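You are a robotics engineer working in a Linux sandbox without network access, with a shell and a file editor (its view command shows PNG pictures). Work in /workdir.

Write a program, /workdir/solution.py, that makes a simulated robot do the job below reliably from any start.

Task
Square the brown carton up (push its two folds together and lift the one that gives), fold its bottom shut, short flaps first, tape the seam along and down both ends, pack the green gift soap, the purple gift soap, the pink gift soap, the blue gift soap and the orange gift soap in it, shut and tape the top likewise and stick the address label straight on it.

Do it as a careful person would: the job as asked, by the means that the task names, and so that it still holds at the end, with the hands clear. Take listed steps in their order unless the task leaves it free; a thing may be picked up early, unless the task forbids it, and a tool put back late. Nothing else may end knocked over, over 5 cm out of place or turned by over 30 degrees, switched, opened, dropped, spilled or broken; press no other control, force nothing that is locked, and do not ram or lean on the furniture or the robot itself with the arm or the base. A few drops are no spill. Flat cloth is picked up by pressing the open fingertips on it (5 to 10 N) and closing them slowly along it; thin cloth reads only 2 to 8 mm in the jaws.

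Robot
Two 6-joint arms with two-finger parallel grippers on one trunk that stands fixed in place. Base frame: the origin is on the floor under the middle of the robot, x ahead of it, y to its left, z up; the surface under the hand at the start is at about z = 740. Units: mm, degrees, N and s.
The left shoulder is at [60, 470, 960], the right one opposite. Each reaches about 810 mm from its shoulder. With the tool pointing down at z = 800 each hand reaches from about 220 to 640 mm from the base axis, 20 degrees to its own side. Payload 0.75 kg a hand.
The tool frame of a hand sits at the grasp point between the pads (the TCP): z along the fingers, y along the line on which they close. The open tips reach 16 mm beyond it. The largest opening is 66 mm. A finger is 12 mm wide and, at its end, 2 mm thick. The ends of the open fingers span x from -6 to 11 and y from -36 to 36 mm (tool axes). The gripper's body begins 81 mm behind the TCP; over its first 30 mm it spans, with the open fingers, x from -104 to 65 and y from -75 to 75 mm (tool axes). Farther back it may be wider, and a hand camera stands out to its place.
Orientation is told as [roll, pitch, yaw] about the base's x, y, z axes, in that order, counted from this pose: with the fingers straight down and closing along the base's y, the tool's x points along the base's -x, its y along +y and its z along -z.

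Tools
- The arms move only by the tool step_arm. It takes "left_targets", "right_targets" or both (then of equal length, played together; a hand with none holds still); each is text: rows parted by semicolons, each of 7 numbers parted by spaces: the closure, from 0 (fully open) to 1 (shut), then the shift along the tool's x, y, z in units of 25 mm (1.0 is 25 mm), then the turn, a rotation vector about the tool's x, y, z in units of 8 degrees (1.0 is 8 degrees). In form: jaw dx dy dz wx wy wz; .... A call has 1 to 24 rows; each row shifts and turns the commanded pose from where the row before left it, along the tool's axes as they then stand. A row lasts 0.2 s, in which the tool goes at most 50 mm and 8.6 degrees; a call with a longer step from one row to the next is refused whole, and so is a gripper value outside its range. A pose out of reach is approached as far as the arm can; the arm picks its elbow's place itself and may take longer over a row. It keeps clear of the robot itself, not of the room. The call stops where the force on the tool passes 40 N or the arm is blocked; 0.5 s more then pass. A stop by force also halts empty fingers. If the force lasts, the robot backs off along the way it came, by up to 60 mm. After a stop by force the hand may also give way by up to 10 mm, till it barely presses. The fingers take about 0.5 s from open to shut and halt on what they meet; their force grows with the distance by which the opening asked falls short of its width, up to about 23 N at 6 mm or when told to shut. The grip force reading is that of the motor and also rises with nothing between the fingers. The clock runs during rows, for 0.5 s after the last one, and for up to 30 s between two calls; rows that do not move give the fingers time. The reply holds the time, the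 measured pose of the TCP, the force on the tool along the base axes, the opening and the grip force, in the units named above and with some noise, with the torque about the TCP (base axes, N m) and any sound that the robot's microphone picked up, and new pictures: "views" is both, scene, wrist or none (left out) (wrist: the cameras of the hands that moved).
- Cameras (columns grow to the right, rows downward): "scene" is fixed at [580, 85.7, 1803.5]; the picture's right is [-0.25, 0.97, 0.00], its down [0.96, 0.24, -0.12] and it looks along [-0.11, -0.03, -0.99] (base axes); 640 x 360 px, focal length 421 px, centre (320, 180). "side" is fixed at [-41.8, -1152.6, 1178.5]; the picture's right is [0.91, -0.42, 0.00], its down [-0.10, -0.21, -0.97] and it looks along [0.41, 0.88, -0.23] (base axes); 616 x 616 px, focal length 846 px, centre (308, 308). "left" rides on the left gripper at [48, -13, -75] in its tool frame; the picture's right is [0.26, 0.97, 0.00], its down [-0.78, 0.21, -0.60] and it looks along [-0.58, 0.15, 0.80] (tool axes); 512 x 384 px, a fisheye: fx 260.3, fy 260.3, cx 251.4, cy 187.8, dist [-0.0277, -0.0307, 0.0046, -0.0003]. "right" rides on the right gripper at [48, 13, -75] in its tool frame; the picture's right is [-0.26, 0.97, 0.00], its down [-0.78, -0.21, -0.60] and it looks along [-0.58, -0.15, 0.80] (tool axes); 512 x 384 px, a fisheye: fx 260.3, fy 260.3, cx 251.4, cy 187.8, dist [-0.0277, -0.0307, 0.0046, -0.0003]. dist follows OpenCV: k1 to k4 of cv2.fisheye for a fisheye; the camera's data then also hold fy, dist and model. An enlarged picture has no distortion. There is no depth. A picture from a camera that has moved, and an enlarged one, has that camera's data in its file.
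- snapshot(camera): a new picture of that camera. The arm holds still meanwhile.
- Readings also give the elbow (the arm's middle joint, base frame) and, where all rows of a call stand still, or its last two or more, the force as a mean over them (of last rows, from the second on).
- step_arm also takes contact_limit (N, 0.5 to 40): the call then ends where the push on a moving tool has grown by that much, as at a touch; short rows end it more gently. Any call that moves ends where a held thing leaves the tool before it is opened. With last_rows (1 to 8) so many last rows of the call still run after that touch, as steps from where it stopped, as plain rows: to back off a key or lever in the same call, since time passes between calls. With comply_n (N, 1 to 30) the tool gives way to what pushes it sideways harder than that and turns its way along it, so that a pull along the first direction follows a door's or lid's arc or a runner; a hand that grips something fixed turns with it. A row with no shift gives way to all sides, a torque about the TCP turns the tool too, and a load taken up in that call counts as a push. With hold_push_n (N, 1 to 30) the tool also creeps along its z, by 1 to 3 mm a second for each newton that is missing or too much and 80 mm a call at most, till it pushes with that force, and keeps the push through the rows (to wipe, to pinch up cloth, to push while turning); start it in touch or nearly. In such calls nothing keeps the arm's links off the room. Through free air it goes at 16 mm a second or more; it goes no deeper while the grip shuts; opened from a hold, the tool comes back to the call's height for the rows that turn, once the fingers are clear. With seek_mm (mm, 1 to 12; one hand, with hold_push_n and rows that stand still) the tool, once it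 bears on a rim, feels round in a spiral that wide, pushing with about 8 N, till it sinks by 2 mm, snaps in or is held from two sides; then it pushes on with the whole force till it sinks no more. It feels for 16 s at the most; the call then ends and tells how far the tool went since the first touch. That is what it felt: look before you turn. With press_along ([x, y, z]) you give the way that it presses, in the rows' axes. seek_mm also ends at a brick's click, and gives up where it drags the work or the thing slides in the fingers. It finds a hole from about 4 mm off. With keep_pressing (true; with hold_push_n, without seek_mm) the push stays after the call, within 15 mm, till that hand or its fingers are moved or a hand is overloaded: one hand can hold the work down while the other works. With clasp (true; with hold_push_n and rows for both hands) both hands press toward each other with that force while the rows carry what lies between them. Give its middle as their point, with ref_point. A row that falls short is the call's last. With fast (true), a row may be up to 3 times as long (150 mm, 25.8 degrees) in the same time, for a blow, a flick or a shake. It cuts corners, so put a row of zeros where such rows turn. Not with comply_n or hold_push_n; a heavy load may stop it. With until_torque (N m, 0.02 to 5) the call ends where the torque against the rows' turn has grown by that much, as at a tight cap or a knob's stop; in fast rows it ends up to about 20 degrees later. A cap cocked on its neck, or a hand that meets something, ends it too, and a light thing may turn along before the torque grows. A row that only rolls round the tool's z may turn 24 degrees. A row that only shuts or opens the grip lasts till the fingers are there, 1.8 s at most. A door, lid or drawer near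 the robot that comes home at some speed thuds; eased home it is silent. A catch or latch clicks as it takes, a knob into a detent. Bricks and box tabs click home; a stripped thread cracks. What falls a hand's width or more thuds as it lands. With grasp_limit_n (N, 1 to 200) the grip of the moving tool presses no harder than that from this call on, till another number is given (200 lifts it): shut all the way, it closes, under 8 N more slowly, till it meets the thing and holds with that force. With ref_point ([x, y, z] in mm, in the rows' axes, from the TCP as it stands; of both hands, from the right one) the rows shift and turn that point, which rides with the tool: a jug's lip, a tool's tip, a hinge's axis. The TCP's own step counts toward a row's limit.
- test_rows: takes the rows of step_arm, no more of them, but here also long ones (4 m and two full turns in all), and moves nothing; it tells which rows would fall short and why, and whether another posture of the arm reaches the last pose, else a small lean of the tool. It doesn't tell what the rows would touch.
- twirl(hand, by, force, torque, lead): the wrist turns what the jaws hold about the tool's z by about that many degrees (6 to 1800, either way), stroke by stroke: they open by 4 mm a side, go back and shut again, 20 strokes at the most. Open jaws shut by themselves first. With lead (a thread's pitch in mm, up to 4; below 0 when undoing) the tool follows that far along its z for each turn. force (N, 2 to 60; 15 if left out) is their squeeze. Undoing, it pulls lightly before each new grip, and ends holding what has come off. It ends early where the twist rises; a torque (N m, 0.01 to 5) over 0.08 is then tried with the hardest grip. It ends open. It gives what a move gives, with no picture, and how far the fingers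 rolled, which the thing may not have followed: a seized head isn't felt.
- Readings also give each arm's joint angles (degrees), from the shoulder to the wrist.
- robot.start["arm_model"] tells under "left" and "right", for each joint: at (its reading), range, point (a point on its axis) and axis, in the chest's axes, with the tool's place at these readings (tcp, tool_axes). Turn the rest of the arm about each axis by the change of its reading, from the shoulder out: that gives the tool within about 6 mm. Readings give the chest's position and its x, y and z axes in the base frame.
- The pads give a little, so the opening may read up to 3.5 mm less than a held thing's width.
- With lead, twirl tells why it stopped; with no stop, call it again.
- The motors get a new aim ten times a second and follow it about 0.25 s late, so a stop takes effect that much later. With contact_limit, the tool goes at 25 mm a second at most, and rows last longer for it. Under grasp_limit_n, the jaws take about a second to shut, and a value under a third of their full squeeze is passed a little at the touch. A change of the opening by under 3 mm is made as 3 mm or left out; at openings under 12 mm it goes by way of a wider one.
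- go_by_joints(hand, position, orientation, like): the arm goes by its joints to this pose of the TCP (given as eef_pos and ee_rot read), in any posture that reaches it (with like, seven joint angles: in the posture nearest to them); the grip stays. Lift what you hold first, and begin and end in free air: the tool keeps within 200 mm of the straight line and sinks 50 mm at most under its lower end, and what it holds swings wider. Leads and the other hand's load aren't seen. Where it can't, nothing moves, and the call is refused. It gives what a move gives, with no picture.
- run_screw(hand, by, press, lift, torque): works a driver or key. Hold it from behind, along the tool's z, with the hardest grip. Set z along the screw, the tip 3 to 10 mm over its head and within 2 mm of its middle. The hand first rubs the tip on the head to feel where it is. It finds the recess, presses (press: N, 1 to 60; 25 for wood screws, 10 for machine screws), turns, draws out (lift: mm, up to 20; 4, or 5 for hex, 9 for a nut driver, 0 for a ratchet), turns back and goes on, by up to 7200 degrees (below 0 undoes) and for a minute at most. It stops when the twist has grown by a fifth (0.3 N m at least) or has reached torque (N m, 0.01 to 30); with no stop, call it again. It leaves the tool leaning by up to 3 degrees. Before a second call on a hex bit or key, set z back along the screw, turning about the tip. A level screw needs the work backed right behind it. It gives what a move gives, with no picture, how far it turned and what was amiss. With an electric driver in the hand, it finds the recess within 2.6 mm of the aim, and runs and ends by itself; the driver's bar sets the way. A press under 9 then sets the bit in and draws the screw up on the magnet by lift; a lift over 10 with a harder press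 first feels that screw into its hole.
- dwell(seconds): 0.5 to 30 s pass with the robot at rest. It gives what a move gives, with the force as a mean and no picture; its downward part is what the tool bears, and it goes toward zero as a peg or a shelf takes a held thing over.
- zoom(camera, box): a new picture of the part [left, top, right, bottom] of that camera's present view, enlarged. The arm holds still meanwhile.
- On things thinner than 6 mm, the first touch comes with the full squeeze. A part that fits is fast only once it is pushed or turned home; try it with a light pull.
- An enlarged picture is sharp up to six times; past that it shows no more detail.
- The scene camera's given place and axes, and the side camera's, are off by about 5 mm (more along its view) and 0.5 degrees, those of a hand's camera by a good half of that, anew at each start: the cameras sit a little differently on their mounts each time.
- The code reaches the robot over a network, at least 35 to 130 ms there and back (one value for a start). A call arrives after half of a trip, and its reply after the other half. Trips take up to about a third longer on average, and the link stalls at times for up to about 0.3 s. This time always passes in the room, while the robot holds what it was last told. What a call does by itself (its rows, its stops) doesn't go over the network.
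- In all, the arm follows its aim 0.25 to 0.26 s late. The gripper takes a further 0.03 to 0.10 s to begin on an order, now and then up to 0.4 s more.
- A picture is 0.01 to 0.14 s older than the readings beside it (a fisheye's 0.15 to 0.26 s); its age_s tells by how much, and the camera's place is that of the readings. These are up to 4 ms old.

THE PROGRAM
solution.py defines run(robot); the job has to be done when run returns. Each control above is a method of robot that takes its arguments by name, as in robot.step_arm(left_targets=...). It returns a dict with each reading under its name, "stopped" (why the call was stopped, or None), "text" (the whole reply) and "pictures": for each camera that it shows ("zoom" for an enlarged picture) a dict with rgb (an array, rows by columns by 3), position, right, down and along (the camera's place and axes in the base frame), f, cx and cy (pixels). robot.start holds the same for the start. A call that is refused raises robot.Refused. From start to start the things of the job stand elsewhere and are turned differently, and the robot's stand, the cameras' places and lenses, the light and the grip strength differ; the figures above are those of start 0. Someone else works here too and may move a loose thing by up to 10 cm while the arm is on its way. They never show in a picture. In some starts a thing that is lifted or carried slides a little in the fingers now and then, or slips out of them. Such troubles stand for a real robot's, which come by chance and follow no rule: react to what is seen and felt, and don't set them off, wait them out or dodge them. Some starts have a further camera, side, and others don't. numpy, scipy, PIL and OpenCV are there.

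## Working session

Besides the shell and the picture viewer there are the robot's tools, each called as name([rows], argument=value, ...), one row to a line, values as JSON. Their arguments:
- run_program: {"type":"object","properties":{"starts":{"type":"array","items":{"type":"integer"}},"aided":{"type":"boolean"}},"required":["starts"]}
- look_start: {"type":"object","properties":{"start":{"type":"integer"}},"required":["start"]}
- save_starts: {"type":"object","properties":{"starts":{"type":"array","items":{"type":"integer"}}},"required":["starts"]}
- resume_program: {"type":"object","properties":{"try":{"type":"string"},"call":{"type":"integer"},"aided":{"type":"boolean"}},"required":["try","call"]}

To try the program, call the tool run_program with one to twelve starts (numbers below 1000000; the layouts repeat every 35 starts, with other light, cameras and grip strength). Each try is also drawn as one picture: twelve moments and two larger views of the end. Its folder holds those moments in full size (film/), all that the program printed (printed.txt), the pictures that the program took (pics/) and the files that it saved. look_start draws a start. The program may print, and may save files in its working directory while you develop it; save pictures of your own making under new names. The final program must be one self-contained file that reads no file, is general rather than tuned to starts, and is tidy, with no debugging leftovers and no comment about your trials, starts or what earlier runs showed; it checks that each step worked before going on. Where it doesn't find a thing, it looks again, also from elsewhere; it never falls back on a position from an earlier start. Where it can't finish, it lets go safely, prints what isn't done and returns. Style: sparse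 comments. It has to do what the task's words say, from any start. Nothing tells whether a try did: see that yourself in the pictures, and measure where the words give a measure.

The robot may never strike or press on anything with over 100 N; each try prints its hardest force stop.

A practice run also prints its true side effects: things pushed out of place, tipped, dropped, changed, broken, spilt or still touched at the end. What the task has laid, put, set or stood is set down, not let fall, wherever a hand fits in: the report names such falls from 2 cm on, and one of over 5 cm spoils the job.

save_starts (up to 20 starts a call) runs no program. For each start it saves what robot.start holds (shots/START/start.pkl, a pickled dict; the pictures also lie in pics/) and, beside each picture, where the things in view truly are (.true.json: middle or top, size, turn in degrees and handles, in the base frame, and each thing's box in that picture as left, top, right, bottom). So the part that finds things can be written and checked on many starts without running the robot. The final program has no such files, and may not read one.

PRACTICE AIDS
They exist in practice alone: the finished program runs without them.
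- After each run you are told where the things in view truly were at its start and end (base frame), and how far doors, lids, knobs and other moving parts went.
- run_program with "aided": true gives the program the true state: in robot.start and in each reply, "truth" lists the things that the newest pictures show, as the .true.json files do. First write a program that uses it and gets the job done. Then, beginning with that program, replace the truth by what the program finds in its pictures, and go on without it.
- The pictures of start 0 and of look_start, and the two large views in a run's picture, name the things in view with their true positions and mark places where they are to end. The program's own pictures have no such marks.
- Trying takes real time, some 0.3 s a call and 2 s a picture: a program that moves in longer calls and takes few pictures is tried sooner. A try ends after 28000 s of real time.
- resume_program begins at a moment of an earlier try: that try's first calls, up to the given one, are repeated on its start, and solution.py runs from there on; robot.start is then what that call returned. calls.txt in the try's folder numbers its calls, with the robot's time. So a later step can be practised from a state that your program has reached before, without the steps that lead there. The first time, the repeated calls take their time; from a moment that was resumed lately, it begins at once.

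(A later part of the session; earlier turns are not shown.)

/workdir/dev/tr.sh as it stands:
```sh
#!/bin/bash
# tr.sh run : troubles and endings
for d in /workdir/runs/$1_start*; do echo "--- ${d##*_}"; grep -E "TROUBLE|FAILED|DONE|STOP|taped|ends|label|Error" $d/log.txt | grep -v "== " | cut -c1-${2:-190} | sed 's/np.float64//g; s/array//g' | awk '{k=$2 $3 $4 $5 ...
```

run_program(starts=[184,187,188,189,190,191,192,193,194,195,196,216], aided=true)

```text
start 184: the program ran to its end; ended at 1487 s after 909 calls; force stops 0; side effects: none; picture: runs/152_start184/film.png
truly, at the start (base frame, mm): brown carton middle [451.0, 45.0, 742.0], turned -80.0 degrees; green gift soap middle [569.0, 422.0, 764.0], turned -177.0 degrees; brown carton inside top [412.0, 38.0, 818.0], turned -80.0 degrees; purple gift soap middle [459.0, 422.0, 764.0], turned 176.0 degrees; pink gift soap middle [569.0, 337.0, 764.0], turned 178.0 degrees; blue gift soap middle [459.0, 337.0, 764.0], turned -175.0 degrees; orange gift soap middle [514.0, 252.0, 764.0], turned -178.0 degrees; address label middle [423.0, -426.0, 824.0], turned -90.0 degrees; brown carton front bottom flap middle [369.0, 31.0, 742.0], turned to 0.0 degrees (shut 90.0, open 0.0); brown carton left bottom flap middle [366.0, 66.0, 748.0], turned to 0.0 degrees (shut 90.0, open 0.0); brown carton back bottom flap middle [394.0, -117.0, 751.0], turned to 0.0 degrees (shut 90.0, open 0.0); brown carton left wall middle [445.0, 80.0, 748.0], turned to 2.0 degrees (shut 90.0, open 0.0); brown carton back wall middle [477.0, -102.0, 751.0], turned to 178.0 degrees (shut 90.0, open 0.0); brown carton right bottom flap middle [404.0, -151.0, 744.0], turned to -0.0 degrees (shut 90.0,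 open 0.0); brown carton left top flap middle [524.0, 94.0, 748.0], turned to 0.0 degrees (shut 90.0, open 0.0); brown carton front top flap middle [534.0, 60.0, 742.0], turned to 0.0 degrees (shut 90.0, open 0.0)
truly, at the end (base frame, mm): brown carton middle [371.0, -137.0, 787.0], turned 135.0 degrees; green gift soap middle [455.0, -141.0, 762.0], turned 48.0 degrees; brown carton inside top [425.0, -83.0, 748.0], turned 135.0 degrees; purple gift soap middle [357.0, -52.0, 762.0], turned 50.0 degrees; pink gift soap middle [405.0, -96.0, 758.0], turned 45.0 degrees; blue gift soap middle [445.0, -137.0, 792.0], turned -137.0 degrees; orange gift soap middle [366.0, -61.0, 792.0], turned 42.0 degrees; address label middle [399.0, -106.0, 835.0], turned -133.0 degrees
truly, parts that move: brown carton front bottom flap turns from 90 (shut) to 0 (open) degrees: 0 at the start, -3.1 to 90.3 on the way, 90 at the end; brown carton left bottom flap turns from 90 (shut) to 0 (open) degrees: 0 at the start, 0 to 148.8 on the way, 89.7 at the end; brown carton back bottom flap turns from 90 (shut) to 0 (open) degrees: 0 at the start, -1.7 to 90.3 on the way, 90 at the end; brown carton left wall turns from 90 (shut) to 0 (open) degrees: 2 at the start, 2 to 135 on the way, 88 at the end; brown carton back wall turns from 90 (shut) to 0 (open) degrees: 178 at the start, 45 to 178 on the way, 92 at the end; brown carton right bottom flap turns from 90 (shut) to 0 (open) degrees: -0 at the start, -0 to 146.7 on the way, 89.7 at the end; brown carton left top flap turns from 90 (shut) to 0 (open) degrees: 0 at the start, 0 to 103 on the way, 89.9 at the end; brown carton front top flap turns from 90 (shut) to 0 (open) degrees: 0 at the start, -55.6 to 90.3 on the way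, 90.2 at the end

start 187: the program ran to its end; ended at 1531 s after 914 calls; force stops 0; side effects: none; picture: runs/152_start187/film.png
truly, at the start (base frame, mm): brown carton middle [466.0, -23.0, 742.0], turned -97.0 degrees; green gift soap middle [372.0, 318.0, 764.0], turned -100.0 degrees; brown carton inside top [427.0, -18.0, 818.0], turned -97.0 degrees; purple gift soap middle [348.0, 211.0, 764.0], turned -107.0 degrees; pink gift soap middle [455.0, 300.0, 764.0], turned -105.0 degrees; blue gift soap middle [431.0, 192.0, 764.0], turned -98.0 degrees; orange gift soap middle [526.0, 227.0, 764.0], turned -101.0 degrees; address label middle [375.0, -502.0, 824.0], turned -88.0 degrees; brown carton front bottom flap middle [383.0, -12.0, 742.0], turned to 0.0 degrees (shut 90.0, open 0.0); brown carton left bottom flap middle [391.0, 22.0, 748.0], turned to 0.0 degrees (shut 90.0, open 0.0); brown carton back bottom flap middle [365.0, -161.0, 751.0], turned to 0.0 degrees (shut 90.0, open 0.0); brown carton left wall middle [470.0, 12.0, 748.0], turned to 2.0 degrees (shut 90.0, open 0.0); brown carton right bottom flap middle [364.0, -197.0, 744.0], turned to -0.0 degrees (shut 90.0, open 0.0); brown carton back wall middle [448.0, -171.0, 751.0], turned to 178.0 degrees (shut 90.0, open 0.0); soap board middle [443.0, 246.0, 744.0], turned -103.0 degrees; brown carton right wall middle [444.0, -206.0, 744.0], turned to 2.0 degrees (shut 90.0, open 0.0)
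truly, at the end (base frame, mm): brown carton middle [341.0, -160.0, 787.0], turned 137.0 degrees; green gift soap middle [423.0, -160.0, 762.0], turned -132.0 degrees; brown carton inside top [393.0, -104.0, 748.0], turned 137.0 degrees; purple gift soap middle [371.0, -37.0, 762.0], turned -138.0 degrees; pink gift soap middle [376.0, -118.0, 758.0], turned -133.0 degrees; blue gift soap middle [427.0, -152.0, 792.0], turned -133.0 degrees; orange gift soap middle [330.0, -92.0, 779.0], turned -133.0 degrees; address label middle [367.0, -127.0, 835.0], turned -134.0 degrees; label feeder middle [402.0, -501.0, 786.0], turned -88.0 degrees
truly, parts that move: brown carton front bottom flap turns from 90 (shut) to 0 (open) degrees: 0 at the start, -5.1 to 90.3 on the way, 90 at the end; brown carton left bottom flap turns from 90 (shut) to 0 (open) degrees: 0 at the start, 0 to 146.5 on the way, 89.7 at the end; brown carton back bottom flap turns from 90 (shut) to 0 (open) degrees: 0 at the start, -1.9 to 90.4 on the way, 90 at the end; brown carton left wall turns from 90 (shut) to 0 (open) degrees: 2 at the start, 2 to 135 on the way, 88.3 at the end; brown carton right bottom flap turns from 90 (shut) to 0 (open) degrees: -0 at the start, -0 to 154.2 on the way, 89.7 at the end; brown carton back wall turns from 90 (shut) to 0 (open) degrees: 178 at the start, 45 to 178 on the way, 91.7 at the end; brown carton right wall turns from 90 (shut) to 0 (open) degrees: 2 at the start, 2 to 135 on the way, 88.3 at the end; brown carton left top flap turns from 90 (shut) to 0 (open) degrees: 0 at the start, 0 to 106 on the way, 89.9 at the end

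start 188: the program ran to its end; ended at 1462 s after 882 calls; force stops 0; side effects: none; picture: runs/152_start188/film.png
truly, at the start (base frame, mm): brown carton middle [407.0, -11.0, 742.0], turned -96.0 degrees; green gift soap middle [378.0, 288.0, 764.0], turned -82.0 degrees; brown carton inside top [368.0, -6.0, 818.0], turned -96.0 degrees; purple gift soap middle [389.0, 178.0, 764.0], turned -89.0 degrees; pink gift soap middle [463.0, 296.0, 764.0], turned -87.0 degrees; blue gift soap middle [473.0, 186.0, 764.0], turned -80.0 degrees; orange gift soap middle [553.0, 249.0, 764.0], turned -83.0 degrees; address label middle [368.0, -500.0, 824.0], turned -89.0 degrees; brown carton front bottom flap middle [324.0, -1.0, 742.0], turned to 0.0 degrees (shut 90.0, open 0.0); brown carton left bottom flap middle [332.0, 33.0, 748.0], turned to 0.0 degrees (shut 90.0, open 0.0); brown carton left wall middle [411.0, 24.0, 748.0], turned to 2.0 degrees (shut 90.0, open 0.0); brown carton back bottom flap middle [308.0, -150.0, 751.0], turned to 0.0 degrees (shut 90.0, open 0.0); brown carton back wall middle [391.0, -160.0, 751.0], turned to 178.0 degrees (shut 90.0, open 0.0); brown carton right bottom flap middle [308.0, -186.0, 744.0], turned to -0.0 degrees (shut 90.0, open 0.0); brown carton left top flap middle [491.0, 16.0, 748.0], turned to 0.0 degrees (shut 90.0, open 0.0); brown carton front top flap middle [491.0, -20.0, 742.0], turned to 0.0 degrees (shut 90.0, open 0.0)
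truly, at the end (base frame, mm): brown carton middle [343.0, -165.0, 787.0], turned 137.0 degrees; green gift soap middle [429.0, -165.0, 762.0], turned -131.0 degrees; brown carton inside top [395.0, -109.0, 748.0], turned 137.0 degrees; purple gift soap middle [331.0, -76.0, 762.0], turned -134.0 degrees; pink gift soap middle [377.0, -124.0, 758.0], turned -133.0 degrees; blue gift soap middle [421.0, -157.0, 792.0], turned -133.0 degrees; orange gift soap middle [336.0, -88.0, 792.0], turned -130.0 degrees; address label middle [368.0, -128.0, 835.0], turned -134.0 degrees; label feeder middle [394.0, -499.0, 786.0], turned -89.0 degrees
truly, parts that move: brown carton front bottom flap turns from 90 (shut) to 0 (open) degrees: 0 at the start, -5.1 to 90.3 on the way, 90 at the end; brown carton left bottom flap turns from 90 (shut) to 0 (open) degrees: 0 at the start, -0.1 to 150.9 on the way, 89.7 at the end; brown carton left wall turns from 90 (shut) to 0 (open) degrees: 2 at the start, 2 to 135 on the way, 87.5 at the end; brown carton back bottom flap turns from 90 (shut) to 0 (open) degrees: 0 at the start, -1.7 to 90.4 on the way, 90 at the end; brown carton back wall turns from 90 (shut) to 0 (open) degrees: 178 at the start, 45 to 178 on the way, 92.5 at the end; brown carton right bottom flap turns from 90 (shut) to 0 (open) degrees: -0 at the start, -0 to 152.2 on the way, 89.7 at the end; brown carton left top flap turns from 90 (shut) to 0 (open) degrees: 0 at the start, 0 to 105.7 on the way, 89.9 at the end; brown carton front top flap turns from 90 (shut) to 0 (open) degrees: 0 at the start, -55.4 to 90.3 on the way, 90.2 at the end

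start 189: the program ran to its end; ended at 1731 s after 1093 calls; force stops 0; side effects: none; picture: runs/152_start189/film.png
truly, at the start (base frame, mm): brown carton middle [474.0, 97.0, 742.0], turned -85.0 degrees; green gift soap middle [521.0, 487.0, 764.0], turned -164.0 degrees; brown carton inside top [435.0, 93.0, 818.0], turned -85.0 degrees; purple gift soap middle [414.0, 461.0, 764.0], turned -171.0 degrees; pink gift soap middle [540.0, 404.0, 764.0], turned -169.0 degrees; blue gift soap middle [433.0, 379.0, 764.0], turned -162.0 degrees; orange gift soap middle [506.0, 308.0, 764.0], turned -165.0 degrees; address label middle [418.0, -384.0, 824.0], turned -89.0 degrees; brown carton back bottom flap middle [404.0, -60.0, 751.0], turned to 0.0 degrees (shut 90.0, open 0.0); brown carton front bottom flap middle [391.0, 89.0, 742.0], turned to 0.0 degrees (shut 90.0, open 0.0); brown carton right bottom flap middle [411.0, -94.0, 744.0], turned to -0.0 degrees (shut 90.0, open 0.0); brown carton left bottom flap middle [391.0, 125.0, 748.0], turned to 0.0 degrees (shut 90.0, open 0.0); brown carton back wall middle [488.0, -52.0, 751.0], turned to 178.0 degrees (shut 90.0, open 0.0); brown carton right wall middle [491.0, -87.0, 744.0], turned to 2.0 degrees (shut 90.0, open 0.0); brown carton left wall middle [471.0, 132.0, 748.0], turned to 2.0 degrees (shut 90.0, open 0.0); brown carton back top flap middle [571.0, -45.0, 751.0], turned to 0.0 degrees (shut 90.0, open 0.0)
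truly, at the end (base frame, mm): brown carton middle [378.0, -108.0, 787.0], turned 140.0 degrees; green gift soap middle [461.0, -106.0, 762.0], turned 50.0 degrees; brown carton inside top [427.0, -49.0, 748.0], turned 140.0 degrees; purple gift soap middle [359.0, -21.0, 762.0], turned 53.0 degrees; pink gift soap middle [413.0, -61.0, 758.0], turned -130.0 degrees; blue gift soap middle [454.0, -93.0, 792.0], turned -126.0 degrees; orange gift soap middle [368.0, -26.0, 792.0], turned -131.0 degrees; address label middle [405.0, -75.0, 835.0], turned -131.0 degrees
truly, parts that move: brown carton back bottom flap turns from 90 (shut) to 0 (open) degrees: 0 at the start, -2 to 90.4 on the way, 90 at the end; brown carton front bottom flap turns from 90 (shut) to 0 (open) degrees: 0 at the start, -4 to 90.4 on the way, 90 at the end; brown carton right bottom flap turns from 90 (shut) to 0 (open) degrees: -0 at the start, -0 to 152.8 on the way, 89.7 at the end; brown carton left bottom flap turns from 90 (shut) to 0 (open) degrees: 0 at the start, 0 to 153.3 on the way, 89.7 at the end; brown carton back wall turns from 90 (shut) to 0 (open) degrees: 178 at the start, 45 to 178 on the way, 92.3 at the end; brown carton right wall turns from 90 (shut) to 0 (open) degrees: 2 at the start, 2 to 135 on the way, 87.7 at the end; brown carton left wall turns from 90 (shut) to 0 (open) degrees: 2 at the start, 2 to 135 on the way, 87.7 at the end; brown carton back top flap turns from 90 (shut) to 0 (open) degrees: 0 at the start, -56.5 to 90.3 on the way, 90.2 at the end

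start 190: the program ran to its end; ended at 1500 s after 888 calls; force stops 0; side effects: none; picture: runs/152_start190/film.png
truly, at the start (base frame, mm): brown carton middle [406.0, 13.0, 742.0], turned -77.0 degrees; green gift soap middle [578.0, 235.0, 764.0], turned 82.0 degrees; brown carton inside top [368.0, 4.0, 818.0], turned -77.0 degrees; purple gift soap middle [599.0, 343.0, 764.0], turned 75.0 degrees; pink gift soap middle [495.0, 251.0, 764.0], turned 77.0 degrees; blue gift soap middle [515.0, 359.0, 764.0], turned 84.0 degrees; orange gift soap middle [421.0, 321.0, 764.0], turned 81.0 degrees; address label middle [343.0, -479.0, 824.0], turned -88.0 degrees; brown carton left bottom flap middle [321.0, 29.0, 748.0], turned to 0.0 degrees (shut 90.0, open 0.0); brown carton front bottom flap middle [325.0, -6.0, 742.0], turned to 0.0 degrees (shut 90.0, open 0.0); soap board middle [505.0, 305.0, 744.0], turned 79.0 degrees; brown carton back bottom flap middle [360.0, -152.0, 751.0], turned to 0.0 degrees (shut 90.0, open 0.0); brown carton left wall middle [398.0, 48.0, 748.0], turned to 2.0 degrees (shut 90.0, open 0.0); brown carton back wall middle [441.0, -132.0, 751.0], turned to 178.0 degrees (shut 90.0, open 0.0); brown carton left top flap middle [476.0, 66.0, 748.0], turned to 0.0 degrees (shut 90.0, open 0.0); brown carton front top flap middle [488.0, 33.0, 742.0], turned to 0.0 degrees (shut 90.0, open 0.0)
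truly, at the end (base frame, mm): brown carton middle [323.0, -166.0, 787.0], turned 138.0 degrees; green gift soap middle [402.0, -169.0, 762.0], turned 46.0 degrees; brown carton inside top [374.0, -109.0, 748.0], turned 138.0 degrees; purple gift soap middle [303.0, -79.0, 762.0], turned 50.0 degrees; pink gift soap middle [352.0, -125.0, 758.0], turned 48.0 degrees; blue gift soap middle [394.0, -160.0, 792.0], turned 48.0 degrees; orange gift soap middle [311.0, -90.0, 792.0], turned 53.0 degrees; address label middle [351.0, -133.0, 835.0], turned -133.0 degrees; label feeder middle [369.0, -479.0, 786.0], turned -88.0 degrees
truly, parts that move: brown carton left bottom flap turns from 90 (shut) to 0 (open) degrees: 0 at the start, 0 to 148.4 on the way, 89.7 at the end; brown carton front bottom flap turns from 90 (shut) to 0 (open) degrees: 0 at the start, -3.9 to 90.3 on the way, 90 at the end; brown carton back bottom flap turns from 90 (shut) to 0 (open) degrees: 0 at the start, -1.6 to 90.3 on the way, 90 at the end; brown carton left wall turns from 90 (shut) to 0 (open) degrees: 2 at the start, 2 to 135 on the way, 87.6 at the end; brown carton back wall turns from 90 (shut) to 0 (open) degrees: 178 at the start, 45 to 178 on the way, 92.4 at the end; brown carton left top flap turns from 90 (shut) to 0 (open) degrees: 0 at the start, 0 to 106 on the way, 89.9 at the end; brown carton front top flap turns from 90 (shut) to 0 (open) degrees: 0 at the start, -53.6 to 90.3 on the way, 90.2 at the end; brown carton back top flap turns from 90 (shut) to 0 (open) degrees: 0 at the start, -59.7 to 90.3 on the way, 90.2 at the end

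start 191: the program ran to its end; ended at 1442 s after 835 calls; force stops 0; side effects: none; picture: runs/152_start191/film.png
truly, at the start (base frame, mm): brown carton middle [411.0, 90.0, 742.0], turned -88.0 degrees; green gift soap middle [324.0, 437.0, 764.0], turned -91.0 degrees; brown carton inside top [371.0, 89.0, 818.0], turned -88.0 degrees; purple gift soap middle [316.0, 327.0, 764.0], turned -98.0 degrees; pink gift soap middle [409.0, 430.0, 764.0], turned -96.0 degrees; blue gift soap middle [401.0, 320.0, 764.0], turned -89.0 degrees; orange gift soap middle [490.0, 369.0, 764.0], turned -92.0 degrees; address label middle [327.0, -373.0, 824.0], turned -90.0 degrees; brown carton back bottom flap middle [332.0, -62.0, 751.0], turned to 0.0 degrees (shut 90.0, open 0.0); brown carton back wall middle [416.0, -60.0, 751.0], turned to 178.0 degrees (shut 90.0, open 0.0); brown carton front bottom flap middle [327.0, 87.0, 742.0], turned to 0.0 degrees (shut 90.0, open 0.0); brown carton left bottom flap middle [330.0, 123.0, 748.0], turned to 0.0 degrees (shut 90.0, open 0.0); brown carton left wall middle [410.0, 125.0, 748.0], turned to 2.0 degrees (shut 90.0, open 0.0); brown carton back top flap middle [499.0, -57.0, 751.0], turned to 0.0 degrees (shut 90.0, open 0.0); brown carton front top flap middle [495.0, 93.0, 742.0], turned to 0.0 degrees (shut 90.0, open 0.0); brown carton left top flap middle [490.0, 128.0, 748.0], turned to 0.0 degrees (shut 90.0, open 0.0)
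truly, at the end (base frame, mm): brown carton middle [333.0, -99.0, 787.0], turned 144.0 degrees; green gift soap middle [416.0, -93.0, 762.0], turned -129.0 degrees; brown carton inside top [378.0, -37.0, 748.0], turned 144.0 degrees; purple gift soap middle [308.0, -18.0, 762.0], turned -122.0 degrees; pink gift soap middle [363.0, -53.0, 758.0], turned -125.0 degrees; blue gift soap middle [407.0, -87.0, 792.0], turned -123.0 degrees; orange gift soap middle [321.0, -22.0, 792.0], turned -124.0 degrees; address label middle [357.0, -64.0, 835.0], turned -127.0 degrees
truly, parts that move: brown carton back bottom flap turns from 90 (shut) to 0 (open) degrees: 0 at the start, -1.6 to 90.5 on the way, 90 at the end; brown carton back wall turns from 90 (shut) to 0 (open) degrees: 178 at the start, 45 to 178 on the way, 91 at the end; brown carton front bottom flap turns from 90 (shut) to 0 (open) degrees: 0 at the start, -3.3 to 90.5 on the way, 90 at the end; brown carton left bottom flap turns from 90 (shut) to 0 (open) degrees: 0 at the start, -0.3 to 155.3 on the way, 89.7 at the end; brown carton left wall turns from 90 (shut) to 0 (open) degrees: 2 at the start, 2 to 135 on the way, 89 at the end; brown carton back top flap turns from 90 (shut) to 0 (open) degrees: 0 at the start, -60.1 to 90.3 on the way, 90.2 at the end; brown carton front top flap turns from 90 (shut) to 0 (open) degrees: 0 at the start, -55.4 to 90.3 on the way, 90.2 at the end; brown carton left top flap turns from 90 (shut) to 0 (open) degrees: 0 at the start, -1.1 to 105.7 on the way, 89.9 at the end

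start 192: the program ran to its end; ended at 1449 s after 863 calls; force stops 0; side effects: none; picture: runs/152_start192/film.png
truly, at the start (base frame, mm): brown carton middle [477.0, 109.0, 742.0], turned -88.0 degrees; green gift soap middle [352.0, 432.0, 764.0], turned -75.0 degrees; brown carton inside top [437.0, 107.0, 818.0], turned -88.0 degrees; purple gift soap middle [375.0, 325.0, 764.0], turned -82.0 degrees; pink gift soap middle [435.0, 450.0, 764.0], turned -80.0 degrees; blue gift soap middle [458.0, 342.0, 764.0], turned -73.0 degrees; orange gift soap middle [530.0, 414.0, 764.0], turned -76.0 degrees; address label middle [367.0, -367.0, 824.0], turned -88.0 degrees; brown carton back bottom flap middle [398.0, -44.0, 751.0], turned to 0.0 degrees (shut 90.0, open 0.0); brown carton front bottom flap middle [393.0, 106.0, 742.0], turned to 0.0 degrees (shut 90.0, open 0.0); brown carton right bottom flap middle [403.0, -79.0, 744.0], turned to -0.0 degrees (shut 90.0, open 0.0); brown carton left bottom flap middle [396.0, 141.0, 748.0], turned to 0.0 degrees (shut 90.0, open 0.0); brown carton back wall middle [482.0, -41.0, 751.0], turned to 178.0 degrees (shut 90.0, open 0.0); brown carton left wall middle [476.0, 144.0, 748.0], turned to 2.0 degrees (shut 90.0, open 0.0); soap board middle [446.0, 396.0, 744.0], turned -78.0 degrees; brown carton back top flap middle [565.0, -38.0, 751.0], turned to 0.0 degrees (shut 90.0, open 0.0)
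truly, at the end (base frame, mm): brown carton middle [345.0, -101.0, 787.0], turned 145.0 degrees; green gift soap middle [432.0, -93.0, 762.0], turned -125.0 degrees; brown carton inside top [389.0, -38.0, 748.0], turned 145.0 degrees; purple gift soap middle [320.0, -16.0, 762.0], turned -123.0 degrees; pink gift soap middle [373.0, -58.0, 758.0], turned -124.0 degrees; blue gift soap middle [423.0, -81.0, 792.0], turned -121.0 degrees; orange gift soap middle [331.0, -24.0, 792.0], turned -127.0 degrees; address label middle [369.0, -63.0, 835.0], turned -124.0 degrees
truly, parts that move: brown carton back bottom flap turns from 90 (shut) to 0 (open) degrees: 0 at the start, -1.5 to 90.4 on the way, 90 at the end; brown carton front bottom flap turns from 90 (shut) to 0 (open) degrees: 0 at the start, -4.2 to 90.5 on the way, 90 at the end; brown carton right bottom flap turns from 90 (shut) to 0 (open) degrees: -0 at the start, -0 to 146.5 on the way, 89.7 at the end; brown carton left bottom flap turns from 90 (shut) to 0 (open) degrees: 0 at the start, 0 to 156.3 on the way, 89.7 at the end; brown carton back wall turns from 90 (shut) to 0 (open) degrees: 178 at the start, 45 to 178 on the way, 91.6 at the end; brown carton left wall turns from 90 (shut) to 0 (open) degrees: 2 at the start, 2 to 135 on the way, 88.4 at the end; brown carton back top flap turns from 90 (shut) to 0 (open) degrees: 0 at the start, -59.8 to 90.3 on the way, 90.2 at the end; brown carton left top flap turns from 90 (shut) to 0 (open) degrees: 0 at the start, 0 to 105.7 on the way, 89.9 at the end

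start 193: the program ran to its end; ended at 2606 s after 1767 calls; force stops 0; side effects: none; picture: runs/152_start193/film.png
truly, at the start (base frame, mm): brown carton middle [345.0, 71.0, 742.0], turned -87.0 degrees; green gift soap middle [391.0, 398.0, 764.0], turned -86.0 degrees; brown carton inside top [306.0, 69.0, 818.0], turned -87.0 degrees; purple gift soap middle [393.0, 288.0, 764.0], turned -93.0 degrees; pink gift soap middle [476.0, 399.0, 764.0], turned -91.0 degrees; blue gift soap middle [478.0, 289.0, 764.0], turned -84.0 degrees; orange gift soap middle [562.0, 345.0, 764.0], turned -87.0 degrees; address label middle [331.0, -425.0, 824.0], turned -93.0 degrees; brown carton back bottom flap middle [270.0, -83.0, 751.0], turned to 0.0 degrees (shut 90.0, open 0.0); soap board middle [477.0, 344.0, 744.0], turned -89.0 degrees; brown carton back wall middle [353.0, -78.0, 751.0], turned to 178.0 degrees (shut 90.0, open 0.0); brown carton front bottom flap middle [262.0, 67.0, 742.0], turned to 0.0 degrees (shut 90.0, open 0.0); brown carton left bottom flap middle [264.0, 102.0, 748.0], turned to 0.0 degrees (shut 90.0, open 0.0); brown carton left wall middle [344.0, 106.0, 748.0], turned to 2.0 degrees (shut 90.0, open 0.0); brown carton back top flap middle [437.0, -74.0, 751.0], turned to 0.0 degrees (shut 90.0, open 0.0); brown carton front top flap middle [429.0, 76.0, 742.0], turned to 0.0 degrees (shut 90.0, open 0.0)
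truly, at the end (base frame, mm): brown carton middle [334.0, -144.0, 787.0], turned 142.0 degrees; green gift soap middle [418.0, -144.0, 762.0], turned -129.0 degrees; brown carton inside top [382.0, -83.0, 748.0], turned 142.0 degrees; purple gift soap middle [314.0, -64.0, 762.0], turned -129.0 degrees; pink gift soap middle [367.0, -102.0, 758.0], turned -129.0 degrees; blue gift soap middle [407.0, -133.0, 792.0], turned -131.0 degrees; orange gift soap middle [325.0, -66.0, 792.0], turned -126.0 degrees; address label middle [360.0, -106.0, 835.0], turned -129.0 degrees; label feeder middle [356.0, -427.0, 786.0], turned -93.0 degrees
truly, parts that move: brown carton back bottom flap turns from 90 (shut) to 0 (open) degrees: 0 at the start, -1.6 to 90.4 on the way, 90 at the end; brown carton back wall turns from 90 (shut) to 0 (open) degrees: 178 at the start, 45 to 178 on the way, 90.8 at the end; brown carton front bottom flap turns from 90 (shut) to 0 (open) degrees: 0 at the start, -5.2 to 90.5 on the way, 90 at the end; brown carton left bottom flap turns from 90 (shut) to 0 (open) degrees: 0 at the start, 0 to 155.5 on the way, 89.7 at the end; brown carton left wall turns from 90 (shut) to 0 (open) degrees: 2 at the start, 2 to 135 on the way, 89.2 at the end; brown carton back top flap turns from 90 (shut) to 0 (open) degrees: 0 at the start, -57.8 to 90.3 on the way, 90.2 at the end; brown carton front top flap turns from 90 (shut) to 0 (open) degrees: 0 at the start, -52.1 to 90.3 on the way, 89.8 at the end; brown carton left top flap turns from 90 (shut) to 0 (open) degrees: 0 at the start, 0 to 105.7 on the way, 89.9 at the end

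start 194: the program ran to its end; ended at 1733 s after 1024 calls; force stops 1, the hardest at 40 N; side effects: none; picture: runs/152_start194/film.png
truly, at the start (base frame, mm): brown carton middle [473.0, 137.0, 742.0], turned -92.0 degrees; green gift soap middle [418.0, 473.0, 764.0], turned -92.0 degrees; brown carton inside top [434.0, 138.0, 818.0], turned -92.0 degrees; purple gift soap middle [408.0, 363.0, 764.0], turned -99.0 degrees; pink gift soap middle [502.0, 466.0, 764.0], turned -97.0 degrees; blue gift soap middle [493.0, 356.0, 764.0], turned -90.0 degrees; orange gift soap middle [582.0, 404.0, 764.0], turned -93.0 degrees; address label middle [430.0, -324.0, 824.0], turned -91.0 degrees; brown carton back bottom flap middle [385.0, -10.0, 751.0], turned to 0.0 degrees (shut 90.0, open 0.0); brown carton right bottom flap middle [388.0, -45.0, 744.0], turned to -0.0 degrees (shut 90.0, open 0.0); brown carton back wall middle [469.0, -13.0, 751.0], turned to 178.0 degrees (shut 90.0, open 0.0); brown carton front bottom flap middle [390.0, 140.0, 742.0], turned to 0.0 degrees (shut 90.0, open 0.0); brown carton left bottom flap middle [395.0, 175.0, 748.0], turned to 0.0 degrees (shut 90.0, open 0.0); brown carton back top flap middle [553.0, -15.0, 751.0], turned to 0.0 degrees (shut 90.0, open 0.0); brown carton left wall middle [475.0, 172.0, 748.0], turned to 2.0 degrees (shut 90.0, open 0.0); brown carton front top flap middle [557.0, 134.0, 742.0], turned to 0.0 degrees (shut 90.0, open 0.0)
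truly, at the end (base frame, mm): brown carton middle [370.0, -58.0, 787.0], turned 142.0 degrees; green gift soap middle [452.0, -52.0, 762.0], turned -129.0 degrees; brown carton inside top [418.0, 2.0, 748.0], turned 142.0 degrees; purple gift soap middle [348.0, 31.0, 762.0], turned -126.0 degrees; pink gift soap middle [400.0, -12.0, 758.0], turned -128.0 degrees; blue gift soap middle [444.0, -42.0, 792.0], turned -128.0 degrees; orange gift soap middle [355.0, 23.0, 792.0], turned -132.0 degrees; address label middle [397.0, -26.0, 835.0], turned -129.0 degrees
truly, parts that move: brown carton back bottom flap turns from 90 (shut) to 0 (open) degrees: 0 at the start, -3.3 to 90.4 on the way, 90 at the end; brown carton right bottom flap turns from 90 (shut) to 0 (open) degrees: -0 at the start, -0 to 148.7 on the way, 89.7 at the end; brown carton back wall turns from 90 (shut) to 0 (open) degrees: 178 at the start, 45 to 178 on the way, 92 at the end; brown carton front bottom flap turns from 90 (shut) to 0 (open) degrees: 0 at the start, -6.8 to 90.4 on the way, 90 at the end; brown carton left bottom flap turns from 90 (shut) to 0 (open) degrees: 0 at the start, 0 to 153.4 on the way, 89.7 at the end; brown carton back top flap turns from 90 (shut) to 0 (open) degrees: 0 at the start, -60.3 to 90.3 on the way, 90.2 at the end; brown carton left wall turns from 90 (shut) to 0 (open) degrees: 2 at the start, 2 to 135 on the way, 88 at the end; brown carton front top flap turns from 90 (shut) to 0 (open) degrees: 0 at the start, -54.9 to 90.3 on the way, 90.2 at the end

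start 195: the program ran to its end; ended at 181 s after 92 calls; force stops 0; side effects: none; picture: runs/152_start195/film.png
truly, at the start (base frame, mm): green gift soap middle [615.0, 306.0, 764.0], turned 100.0 degrees; brown carton inside top [438.0, 70.0, 818.0], turned -85.0 degrees; purple gift soap middle [602.0, 415.0, 764.0], turned 93.0 degrees; pink gift soap middle [531.0, 296.0, 764.0], turned 95.0 degrees; blue gift soap middle [518.0, 405.0, 764.0], turned 102.0 degrees; orange gift soap middle [440.0, 340.0, 764.0], turned 99.0 degrees; address label middle [371.0, -438.0, 824.0], turned -89.0 degrees; brown carton back bottom flap middle [408.0, -83.0, 751.0], turned to 0.0 degrees (shut 90.0, open 0.0); brown carton front bottom flap middle [394.0, 66.0, 742.0], turned to 0.0 degrees (shut 90.0, open 0.0); brown carton right bottom flap middle [415.0, -118.0, 744.0], turned to -0.0 degrees (shut 90.0, open 0.0); brown carton left bottom flap middle [395.0, 101.0, 748.0], turned to 0.0 degrees (shut 90.0, open 0.0); brown carton back wall middle [491.0, -76.0, 751.0], turned to 178.0 degrees (shut 90.0, open 0.0); soap board middle [524.0, 350.0, 744.0], turned 97.0 degrees; brown carton right wall middle [494.0, -111.0, 744.0], turned to 2.0 degrees (shut 90.0, open 0.0); brown carton left wall middle [474.0, 108.0, 748.0], turned to 2.0 degrees (shut 90.0, open 0.0); brown carton back top flap middle [575.0, -68.0, 751.0], turned to 0.0 degrees (shut 90.0, open 0.0)
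truly, at the end (base frame, mm): green gift soap middle [615.0, 306.0, 764.0], turned 100.0 degrees; brown carton inside top [438.0, 70.0, 818.0], turned -85.0 degrees; purple gift soap middle [602.0, 415.0, 764.0], turned 93.0 degrees; pink gift soap middle [531.0, 296.0, 764.0], turned 95.0 degrees; blue gift soap middle [518.0, 405.0, 764.0], turned 102.0 degrees; orange gift soap middle [440.0, 340.0, 764.0], turned 99.0 degrees; address label middle [371.0, -438.0, 824.0], turned -89.0 degrees; label feeder middle [397.0, -437.0, 786.0], turned -89.0 degrees
truly, parts that move: brown carton back bottom flap turns from 90 (shut) to 0 (open) degrees: 0 at the start, 0 to 0 on the way, 0 at the end; brown carton front bottom flap turns from 90 (shut) to 0 (open) degrees: 0 at the start, 0 to 0 on the way, 0 at the end; brown carton right bottom flap turns from 90 (shut) to 0 (open) degrees: -0 at the start, -0 to -0 on the way, -0 at the end; brown carton left bottom flap turns from 90 (shut) to 0 (open) degrees: 0 at the start, 0 to 0 on the way, 0 at the end; brown carton back wall turns from 90 (shut) to 0 (open) degrees: 178 at the start, 178 to 178 on the way, 178 at the end; brown carton right wall turns from 90 (shut) to 0 (open) degrees: 2 at the start, 2 to 2 on the way, 2 at the end; brown carton left wall turns from 90 (shut) to 0 (open) degrees: 2 at the start, 2 to 2 on the way, 2 at the end; brown carton back top flap turns from 90 (shut) to 0 (open) degrees: 0 at the start, 0 to 0 on the way, 0 at the end

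start 196: the program ran to its end; ended at 1506 s after 896 calls; force stops 0; side effects: none; picture: runs/152_start196/film.png
truly, at the start (base frame, mm): brown carton middle [414.0, 74.0, 742.0], turned -94.0 degrees; green gift soap middle [549.0, 268.0, 764.0], turned 84.0 degrees; brown carton inside top [374.0, 77.0, 818.0], turned -94.0 degrees; purple gift soap middle [566.0, 377.0, 764.0], turned 77.0 degrees; pink gift soap middle [465.0, 281.0, 764.0], turned 79.0 degrees; blue gift soap middle [482.0, 390.0, 764.0], turned 86.0 degrees; orange gift soap middle [389.0, 348.0, 764.0], turned 83.0 degrees; address label middle [371.0, -405.0, 824.0], turned -88.0 degrees; brown carton back bottom flap middle [321.0, -70.0, 751.0], turned to 0.0 degrees (shut 90.0, open 0.0); brown carton back wall middle [404.0, -75.0, 751.0], turned to 178.0 degrees (shut 90.0, open 0.0); brown carton front bottom flap middle [330.0, 80.0, 742.0], turned to 0.0 degrees (shut 90.0, open 0.0); brown carton back top flap middle [488.0, -80.0, 751.0], turned to 0.0 degrees (shut 90.0, open 0.0); brown carton left bottom flap middle [336.0, 115.0, 748.0], turned to 0.0 degrees (shut 90.0, open 0.0); brown carton left wall middle [416.0, 110.0, 748.0], turned to 2.0 degrees (shut 90.0, open 0.0); brown carton front top flap middle [497.0, 69.0, 742.0], turned to 0.0 degrees (shut 90.0, open 0.0); brown carton left top flap middle [496.0, 104.0, 748.0], turned to 0.0 degrees (shut 90.0, open 0.0)
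truly, at the end (base frame, mm): brown carton middle [351.0, -129.0, 787.0], turned 143.0 degrees; green gift soap middle [440.0, -120.0, 762.0], turned 53.0 degrees; brown carton inside top [398.0, -68.0, 748.0], turned 143.0 degrees; purple gift soap middle [338.0, -41.0, 762.0], turned 54.0 degrees; pink gift soap middle [388.0, -83.0, 758.0], turned 53.0 degrees; blue gift soap middle [431.0, -113.0, 792.0], turned 57.0 degrees; orange gift soap middle [342.0, -50.0, 792.0], turned 52.0 degrees; address label middle [371.0, -90.0, 835.0], turned -129.0 degrees
truly, parts that move: brown carton back bottom flap turns from 90 (shut) to 0 (open) degrees: 0 at the start, -1.8 to 90.4 on the way, 90 at the end; brown carton back wall turns from 90 (shut) to 0 (open) degrees: 178 at the start, 45 to 178 on the way, 92.2 at the end; brown carton front bottom flap turns from 90 (shut) to 0 (open) degrees: 0 at the start, -6.9 to 90.4 on the way, 90 at the end; brown carton back top flap turns from 90 (shut) to 0 (open) degrees: 0 at the start, -57.4 to 90.3 on the way, 90.2 at the end; brown carton left bottom flap turns from 90 (shut) to 0 (open) degrees: 0 at the start, 0 to 154.3 on the way, 89.7 at the end; brown carton left wall turns from 90 (shut) to 0 (open) degrees: 2 at the start, 2 to 135 on the way, 87.8 at the end; brown carton front top flap turns from 90 (shut) to 0 (open) degrees: 0 at the start, -52.3 to 90.3 on the way, 90.2 at the end; brown carton left top flap turns from 90 (shut) to 0 (open) degrees: 0 at the start, 0 to 105.7 on the way, 89.9 at the end

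start 216: the program ran to its end; ended at 1484 s after 892 calls; force stops 0; side effects: none; picture: runs/152_start216/film.png
truly, at the start (base frame, mm): brown carton middle [459.0, 7.0, 742.0], turned -76.0 degrees; green gift soap middle [695.0, 394.0, 764.0], turned -171.0 degrees; brown carton inside top [420.0, -3.0, 818.0], turned -76.0 degrees; purple gift soap middle [585.0, 383.0, 764.0], turned -178.0 degrees; pink gift soap middle [704.0, 310.0, 764.0], turned -176.0 degrees; blue gift soap middle [594.0, 298.0, 764.0], turned -169.0 degrees; orange gift soap middle [658.0, 219.0, 764.0], turned -172.0 degrees; address label middle [417.0, -476.0, 824.0], turned -91.0 degrees; brown carton back bottom flap middle [414.0, -159.0, 751.0], turned to 0.0 degrees (shut 90.0, open 0.0); brown carton front bottom flap middle [377.0, -14.0, 742.0], turned to 0.0 degrees (shut 90.0, open 0.0); brown carton left bottom flap middle [373.0, 21.0, 748.0], turned to 0.0 degrees (shut 90.0, open 0.0); brown carton right bottom flap middle [427.0, -192.0, 744.0], turned to -0.0 degrees (shut 90.0, open 0.0); brown carton back wall middle [496.0, -138.0, 751.0], turned to 178.0 degrees (shut 90.0, open 0.0); brown carton left wall middle [450.0, 41.0, 748.0], turned to 2.0 degrees (shut 90.0, open 0.0); brown carton right wall middle [504.0, -172.0, 744.0], turned to 2.0 degrees (shut 90.0, open 0.0); brown carton back top flap middle [577.0, -117.0, 751.0], turned to 0.0 degrees (shut 90.0, open 0.0)
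truly, at the end (base frame, mm): brown carton middle [362.0, -169.0, 787.0], turned 135.0 degrees; green gift soap middle [435.0, -167.0, 762.0], turned 50.0 degrees; brown carton inside top [417.0, -115.0, 748.0], turned 135.0 degrees; purple gift soap middle [353.0, -91.0, 762.0], turned 47.0 degrees; pink gift soap middle [400.0, -126.0, 758.0], turned 49.0 degrees; blue gift soap middle [434.0, -170.0, 792.0], turned 53.0 degrees; orange gift soap middle [358.0, -87.0, 792.0], turned 38.0 degrees; address label middle [391.0, -135.0, 835.0], turned -134.0 degrees
truly, parts that move: brown carton back bottom flap turns from 90 (shut) to 0 (open) degrees: 0 at the start, -1.8 to 90.4 on the way, 90 at the end; brown carton front bottom flap turns from 90 (shut) to 0 (open) degrees: 0 at the start, -3.9 to 90.4 on the way, 90 at the end; brown carton left bottom flap turns from 90 (shut) to 0 (open) degrees: 0 at the start, 0 to 147.3 on the way, 89.7 at the end; brown carton right bottom flap turns from 90 (shut) to 0 (open) degrees: -0 at the start, -0 to 153.1 on the way, 89.7 at the end; brown carton back wall turns from 90 (shut) to 0 (open) degrees: 178 at the start, 45 to 178 on the way, 91.9 at the end; brown carton left wall turns from 90 (shut) to 0 (open) degrees: 2 at the start, 2 to 135 on the way, 88.1 at the end; brown carton right wall turns from 90 (shut) to 0 (open) degrees: 2 at the start, 2 to 135 on the way, 88.1 at the end; brown carton back top flap turns from 90 (shut) to 0 (open) degrees: 0 at the start, -59.4 to 90.3 on the way, 90.2 at the end
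```

```bash
cd /workdir; dev/tr.sh 152 200 | grep -v "label (" | grep -v "taped 1.00"; grep -h wedge runs/152_*/log.txt | cut -c1-120; for d in runs/152_*; do grep "label " $d/log.txt | grep -v == | tail -1; done
```

```text
--- start184
#375 ends {1, -1}
#836 ends {1, -1}
#909 DONE t1486 real1527
--- start187
#327 ends {1, -1}
#474 STOP stopped in row 5 (left hand): the held thing left the tool; the commanded pose i
#474 TROUBLE stopped in row 5 (left hand): the held thing left the tool; the commanded pose is now the measured one ['<lambda>:1210', 'pack:1749', 'put_soap:1762', 'move:2062'] l[350. 212. 884.] gap0.
#838 ends {1, -1}
#914 DONE t1529 real1590
--- start188
#336 ends {1, -1}
#806 ends {1, -1}
#882 DONE t1460 real1531
--- start189
#398 ends {-1}
#518 ends {1, -1}
#1017 ends {1, -1}
#1093 DONE t1728 real1844
--- start190
#345 ends {1, -1}
#504 TROUBLE something is in the left hand's way ['<lambda>:1210', 'pack:1749', 'put_soap:1760', 'take_soap:1792'] l[496. 255. 798.] gap64.4 r[ 304. -658. 1177.] gap36.4
#813 ends {1, -1}
#888 DONE t1498 real1557
--- start191
#327 ends {1, -1}
#761 ends {1, -1}
#835 DONE t1439 real1521
--- start192
#338 ends {1, -1}
#788 ends {1, -1}
#863 DONE t1447 real1507
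--- start193
#378 ends {1, -1}
#839 TROUBLE the right wrist cannot turn that way ['tape:1514', 'run_tape:2140', 'run_tape:1594', 'over_last_edge:1173'] l[ 318.  625. 1193.] gap0.0 r[ 364. -305.  924.] gap36.0
#1007 TROUBLE the right wrist cannot turn that way ['tape:1514', 'run_tape:2140', 'run_tape:1594', 'over_last_edge:1173'] l[ 318.  625. 1193.] gap0.0 r[ 364. -302.  925.] gap36.0
#1208 ends {-1}
#1537 ends {-1}
#1690 ends {1, -1}
#1767 DONE t2603 real3215
--- start194
#314 ends {1, -1}
#519 TROUBLE the orange soap is not under the hand ['<lambda>:1210', 'pack:1749', 'put_soap:1760', 'take_soap:1789'] l[588. 405. 838.] gap65.5 r[ 297. -651. 1165.] gap36.4
#811 STOP stopped in row 4 (right hand): the force on the tool passed its limit at 40 N (t
#830 ends {-1}
#950 ends {1, -1}
#1024 DONE t1730 real1964
--- start195
#51 TROUBLE the carton was not found ['survey:1267', 'look:2041', 'look:1254', 'find:653'] l[ 343.  556. 1347.] gap66.0 r[ 229. -665. 1116.] gap66.0
#64 TROUBLE the carton was not found ['survey:1267', 'look:2041', 'look:1254', 'find:653'] l[ 345.  561. 1350.] gap66.0 r[ 230. -665. 1117.] gap66.0
#92 FAILED Trouble('the carton was not found') ['attempt:1221', 'told:2115', 'survey:1267', 'look:2041', 'look:1254']
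--- start196
#356 ends {1, -1}
#824 ends {1, -1}
#896 DONE t1504 real1573
--- start216
#354 ends {1, -1}
#817 ends {1, -1}
#892 DONE t1482 real1544
#683 wedge 1.0 -29.0 carton moved u -2.0 w88 b[90 90 90 90] t[106 100 -27 ?]
#669 wedge -4.0 -21.0 carton moved u 3.0 w88 b[90 90 90 90] t[89 106 -27 ?]
#652 wedge 4.0 -20.0 carton moved u -5.0 w88 b[90 ? 90 90] t[106 94 -27 -19]
#823 wedge 12.0 -18.0 carton moved u -3.0 w88 b[90 ? 90 90] t[106 85 -27 -18]
#663 wedge -4.0 -23.0 carton moved u -2.0 w88 b[90 90 90 90] t[96 106 -27 -19]
#613 wedge 7.0 -19.0 carton moved u -2.0 w89 b[90 ? 90 90] t[106 93 -27 -18]
#636 wedge 12.0 -18.0 carton moved u -3.0 w88 b[90 ? 90 90] t[106 84 -28 ?]
#669 wedge 3.0 -20.0 carton moved u -3.0 w89 b[90 90 90 90] t[106 94 -27 -17]
#625 wedge 1.0 -21.0 carton moved u -2.0 w88 b[90 90 90 90] t[106 95 -27 ?]
#657 wedge 3.0 -22.0 carton moved u -3.0 w88 b[90 ? 90 90] t[106 95 -27 -16]
#666 wedge 3.0 -24.0 carton moved u -2.0 w88 b[90 ? 90 90] t[106 96 -27 -18]
#909 label (array([ 0., -0.]), np.float64(-0.0))
#914 label (array([0., 0.]), np.float64(0.1))
#882 label (array([1., 1.]), np.float64(0.2))
#1093 label (array([0., 0.]), np.float64(0.1))
#888 label (array([0., 0.]), np.float64(0.1))
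#835 label (array([0., 1.]), np.float64(0.1))
#863 label (array([1., 1.]), np.float64(0.0))
#1767 label (array([1., 1.]), np.float64(0.1))
#1024 label (array([0., 0.]), np.float64(0.0))
#83 label (array([-18., -18.]), np.float64(1.5))
#896 label (array([1., 1.]), np.float64(0.4))
#892 label (array([1., 1.]), np.float64(0.1))
```

```bash
cd /workdir && wc -l f/*.py && cat runs/152_start195/log.txt | cut -c1-220 | head -80
```

```text
  142 f/a_geo.py
  422 f/b_arm.py
  153 f/c_pic.py
  161 f/d_fit.py
  109 f/e_see.py
  203 f/f_gun.py
  435 f/g_job.py
  355 f/h_job.py
   14 f/i_run.py
 1994 total
#0 == 0 find the things t0 real0
#42 label (array([-18., -18.]), np.float64(1.5))
#51 TROUBLE the carton was not found ['survey:1267', 'look:2041', 'look:1254', 'find:653'] l[ 343.  556. 1347.] gap66.0 r[ 229. -665. 1116.] gap66.0
Trying again: the carton was not found
#57 label (array([-18., -18.]), np.float64(1.5))
#64 TROUBLE the carton was not found ['survey:1267', 'look:2041', 'look:1254', 'find:653'] l[ 345.  561. 1350.] gap66.0 r[ 230. -665. 1117.] gap66.0
Trying again: the carton was not found
#70 label (array([-18., -18.]), np.float64(1.5))
#77 TROUBLE the carton was not found ['survey:1267', 'look:2041', 'look:1254', 'find:653'] l[ 341.  563. 1351.] gap66.0 r[ 228. -665. 1114.] gap66.0
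Trying again: the carton was not found
#83 label (array([-18., -18.]), np.float64(1.5))
#90 TROUBLE the carton was not found ['survey:1267', 'look:2041', 'look:1254', 'find:653'] l[ 341.  562. 1346.] gap66.0 r[ 229. -666. 1114.] gap66.0
#92 FAILED Trouble('the carton was not found') ['attempt:1221', 'told:2115', 'survey:1267', 'look:2041', 'look:1254']
```

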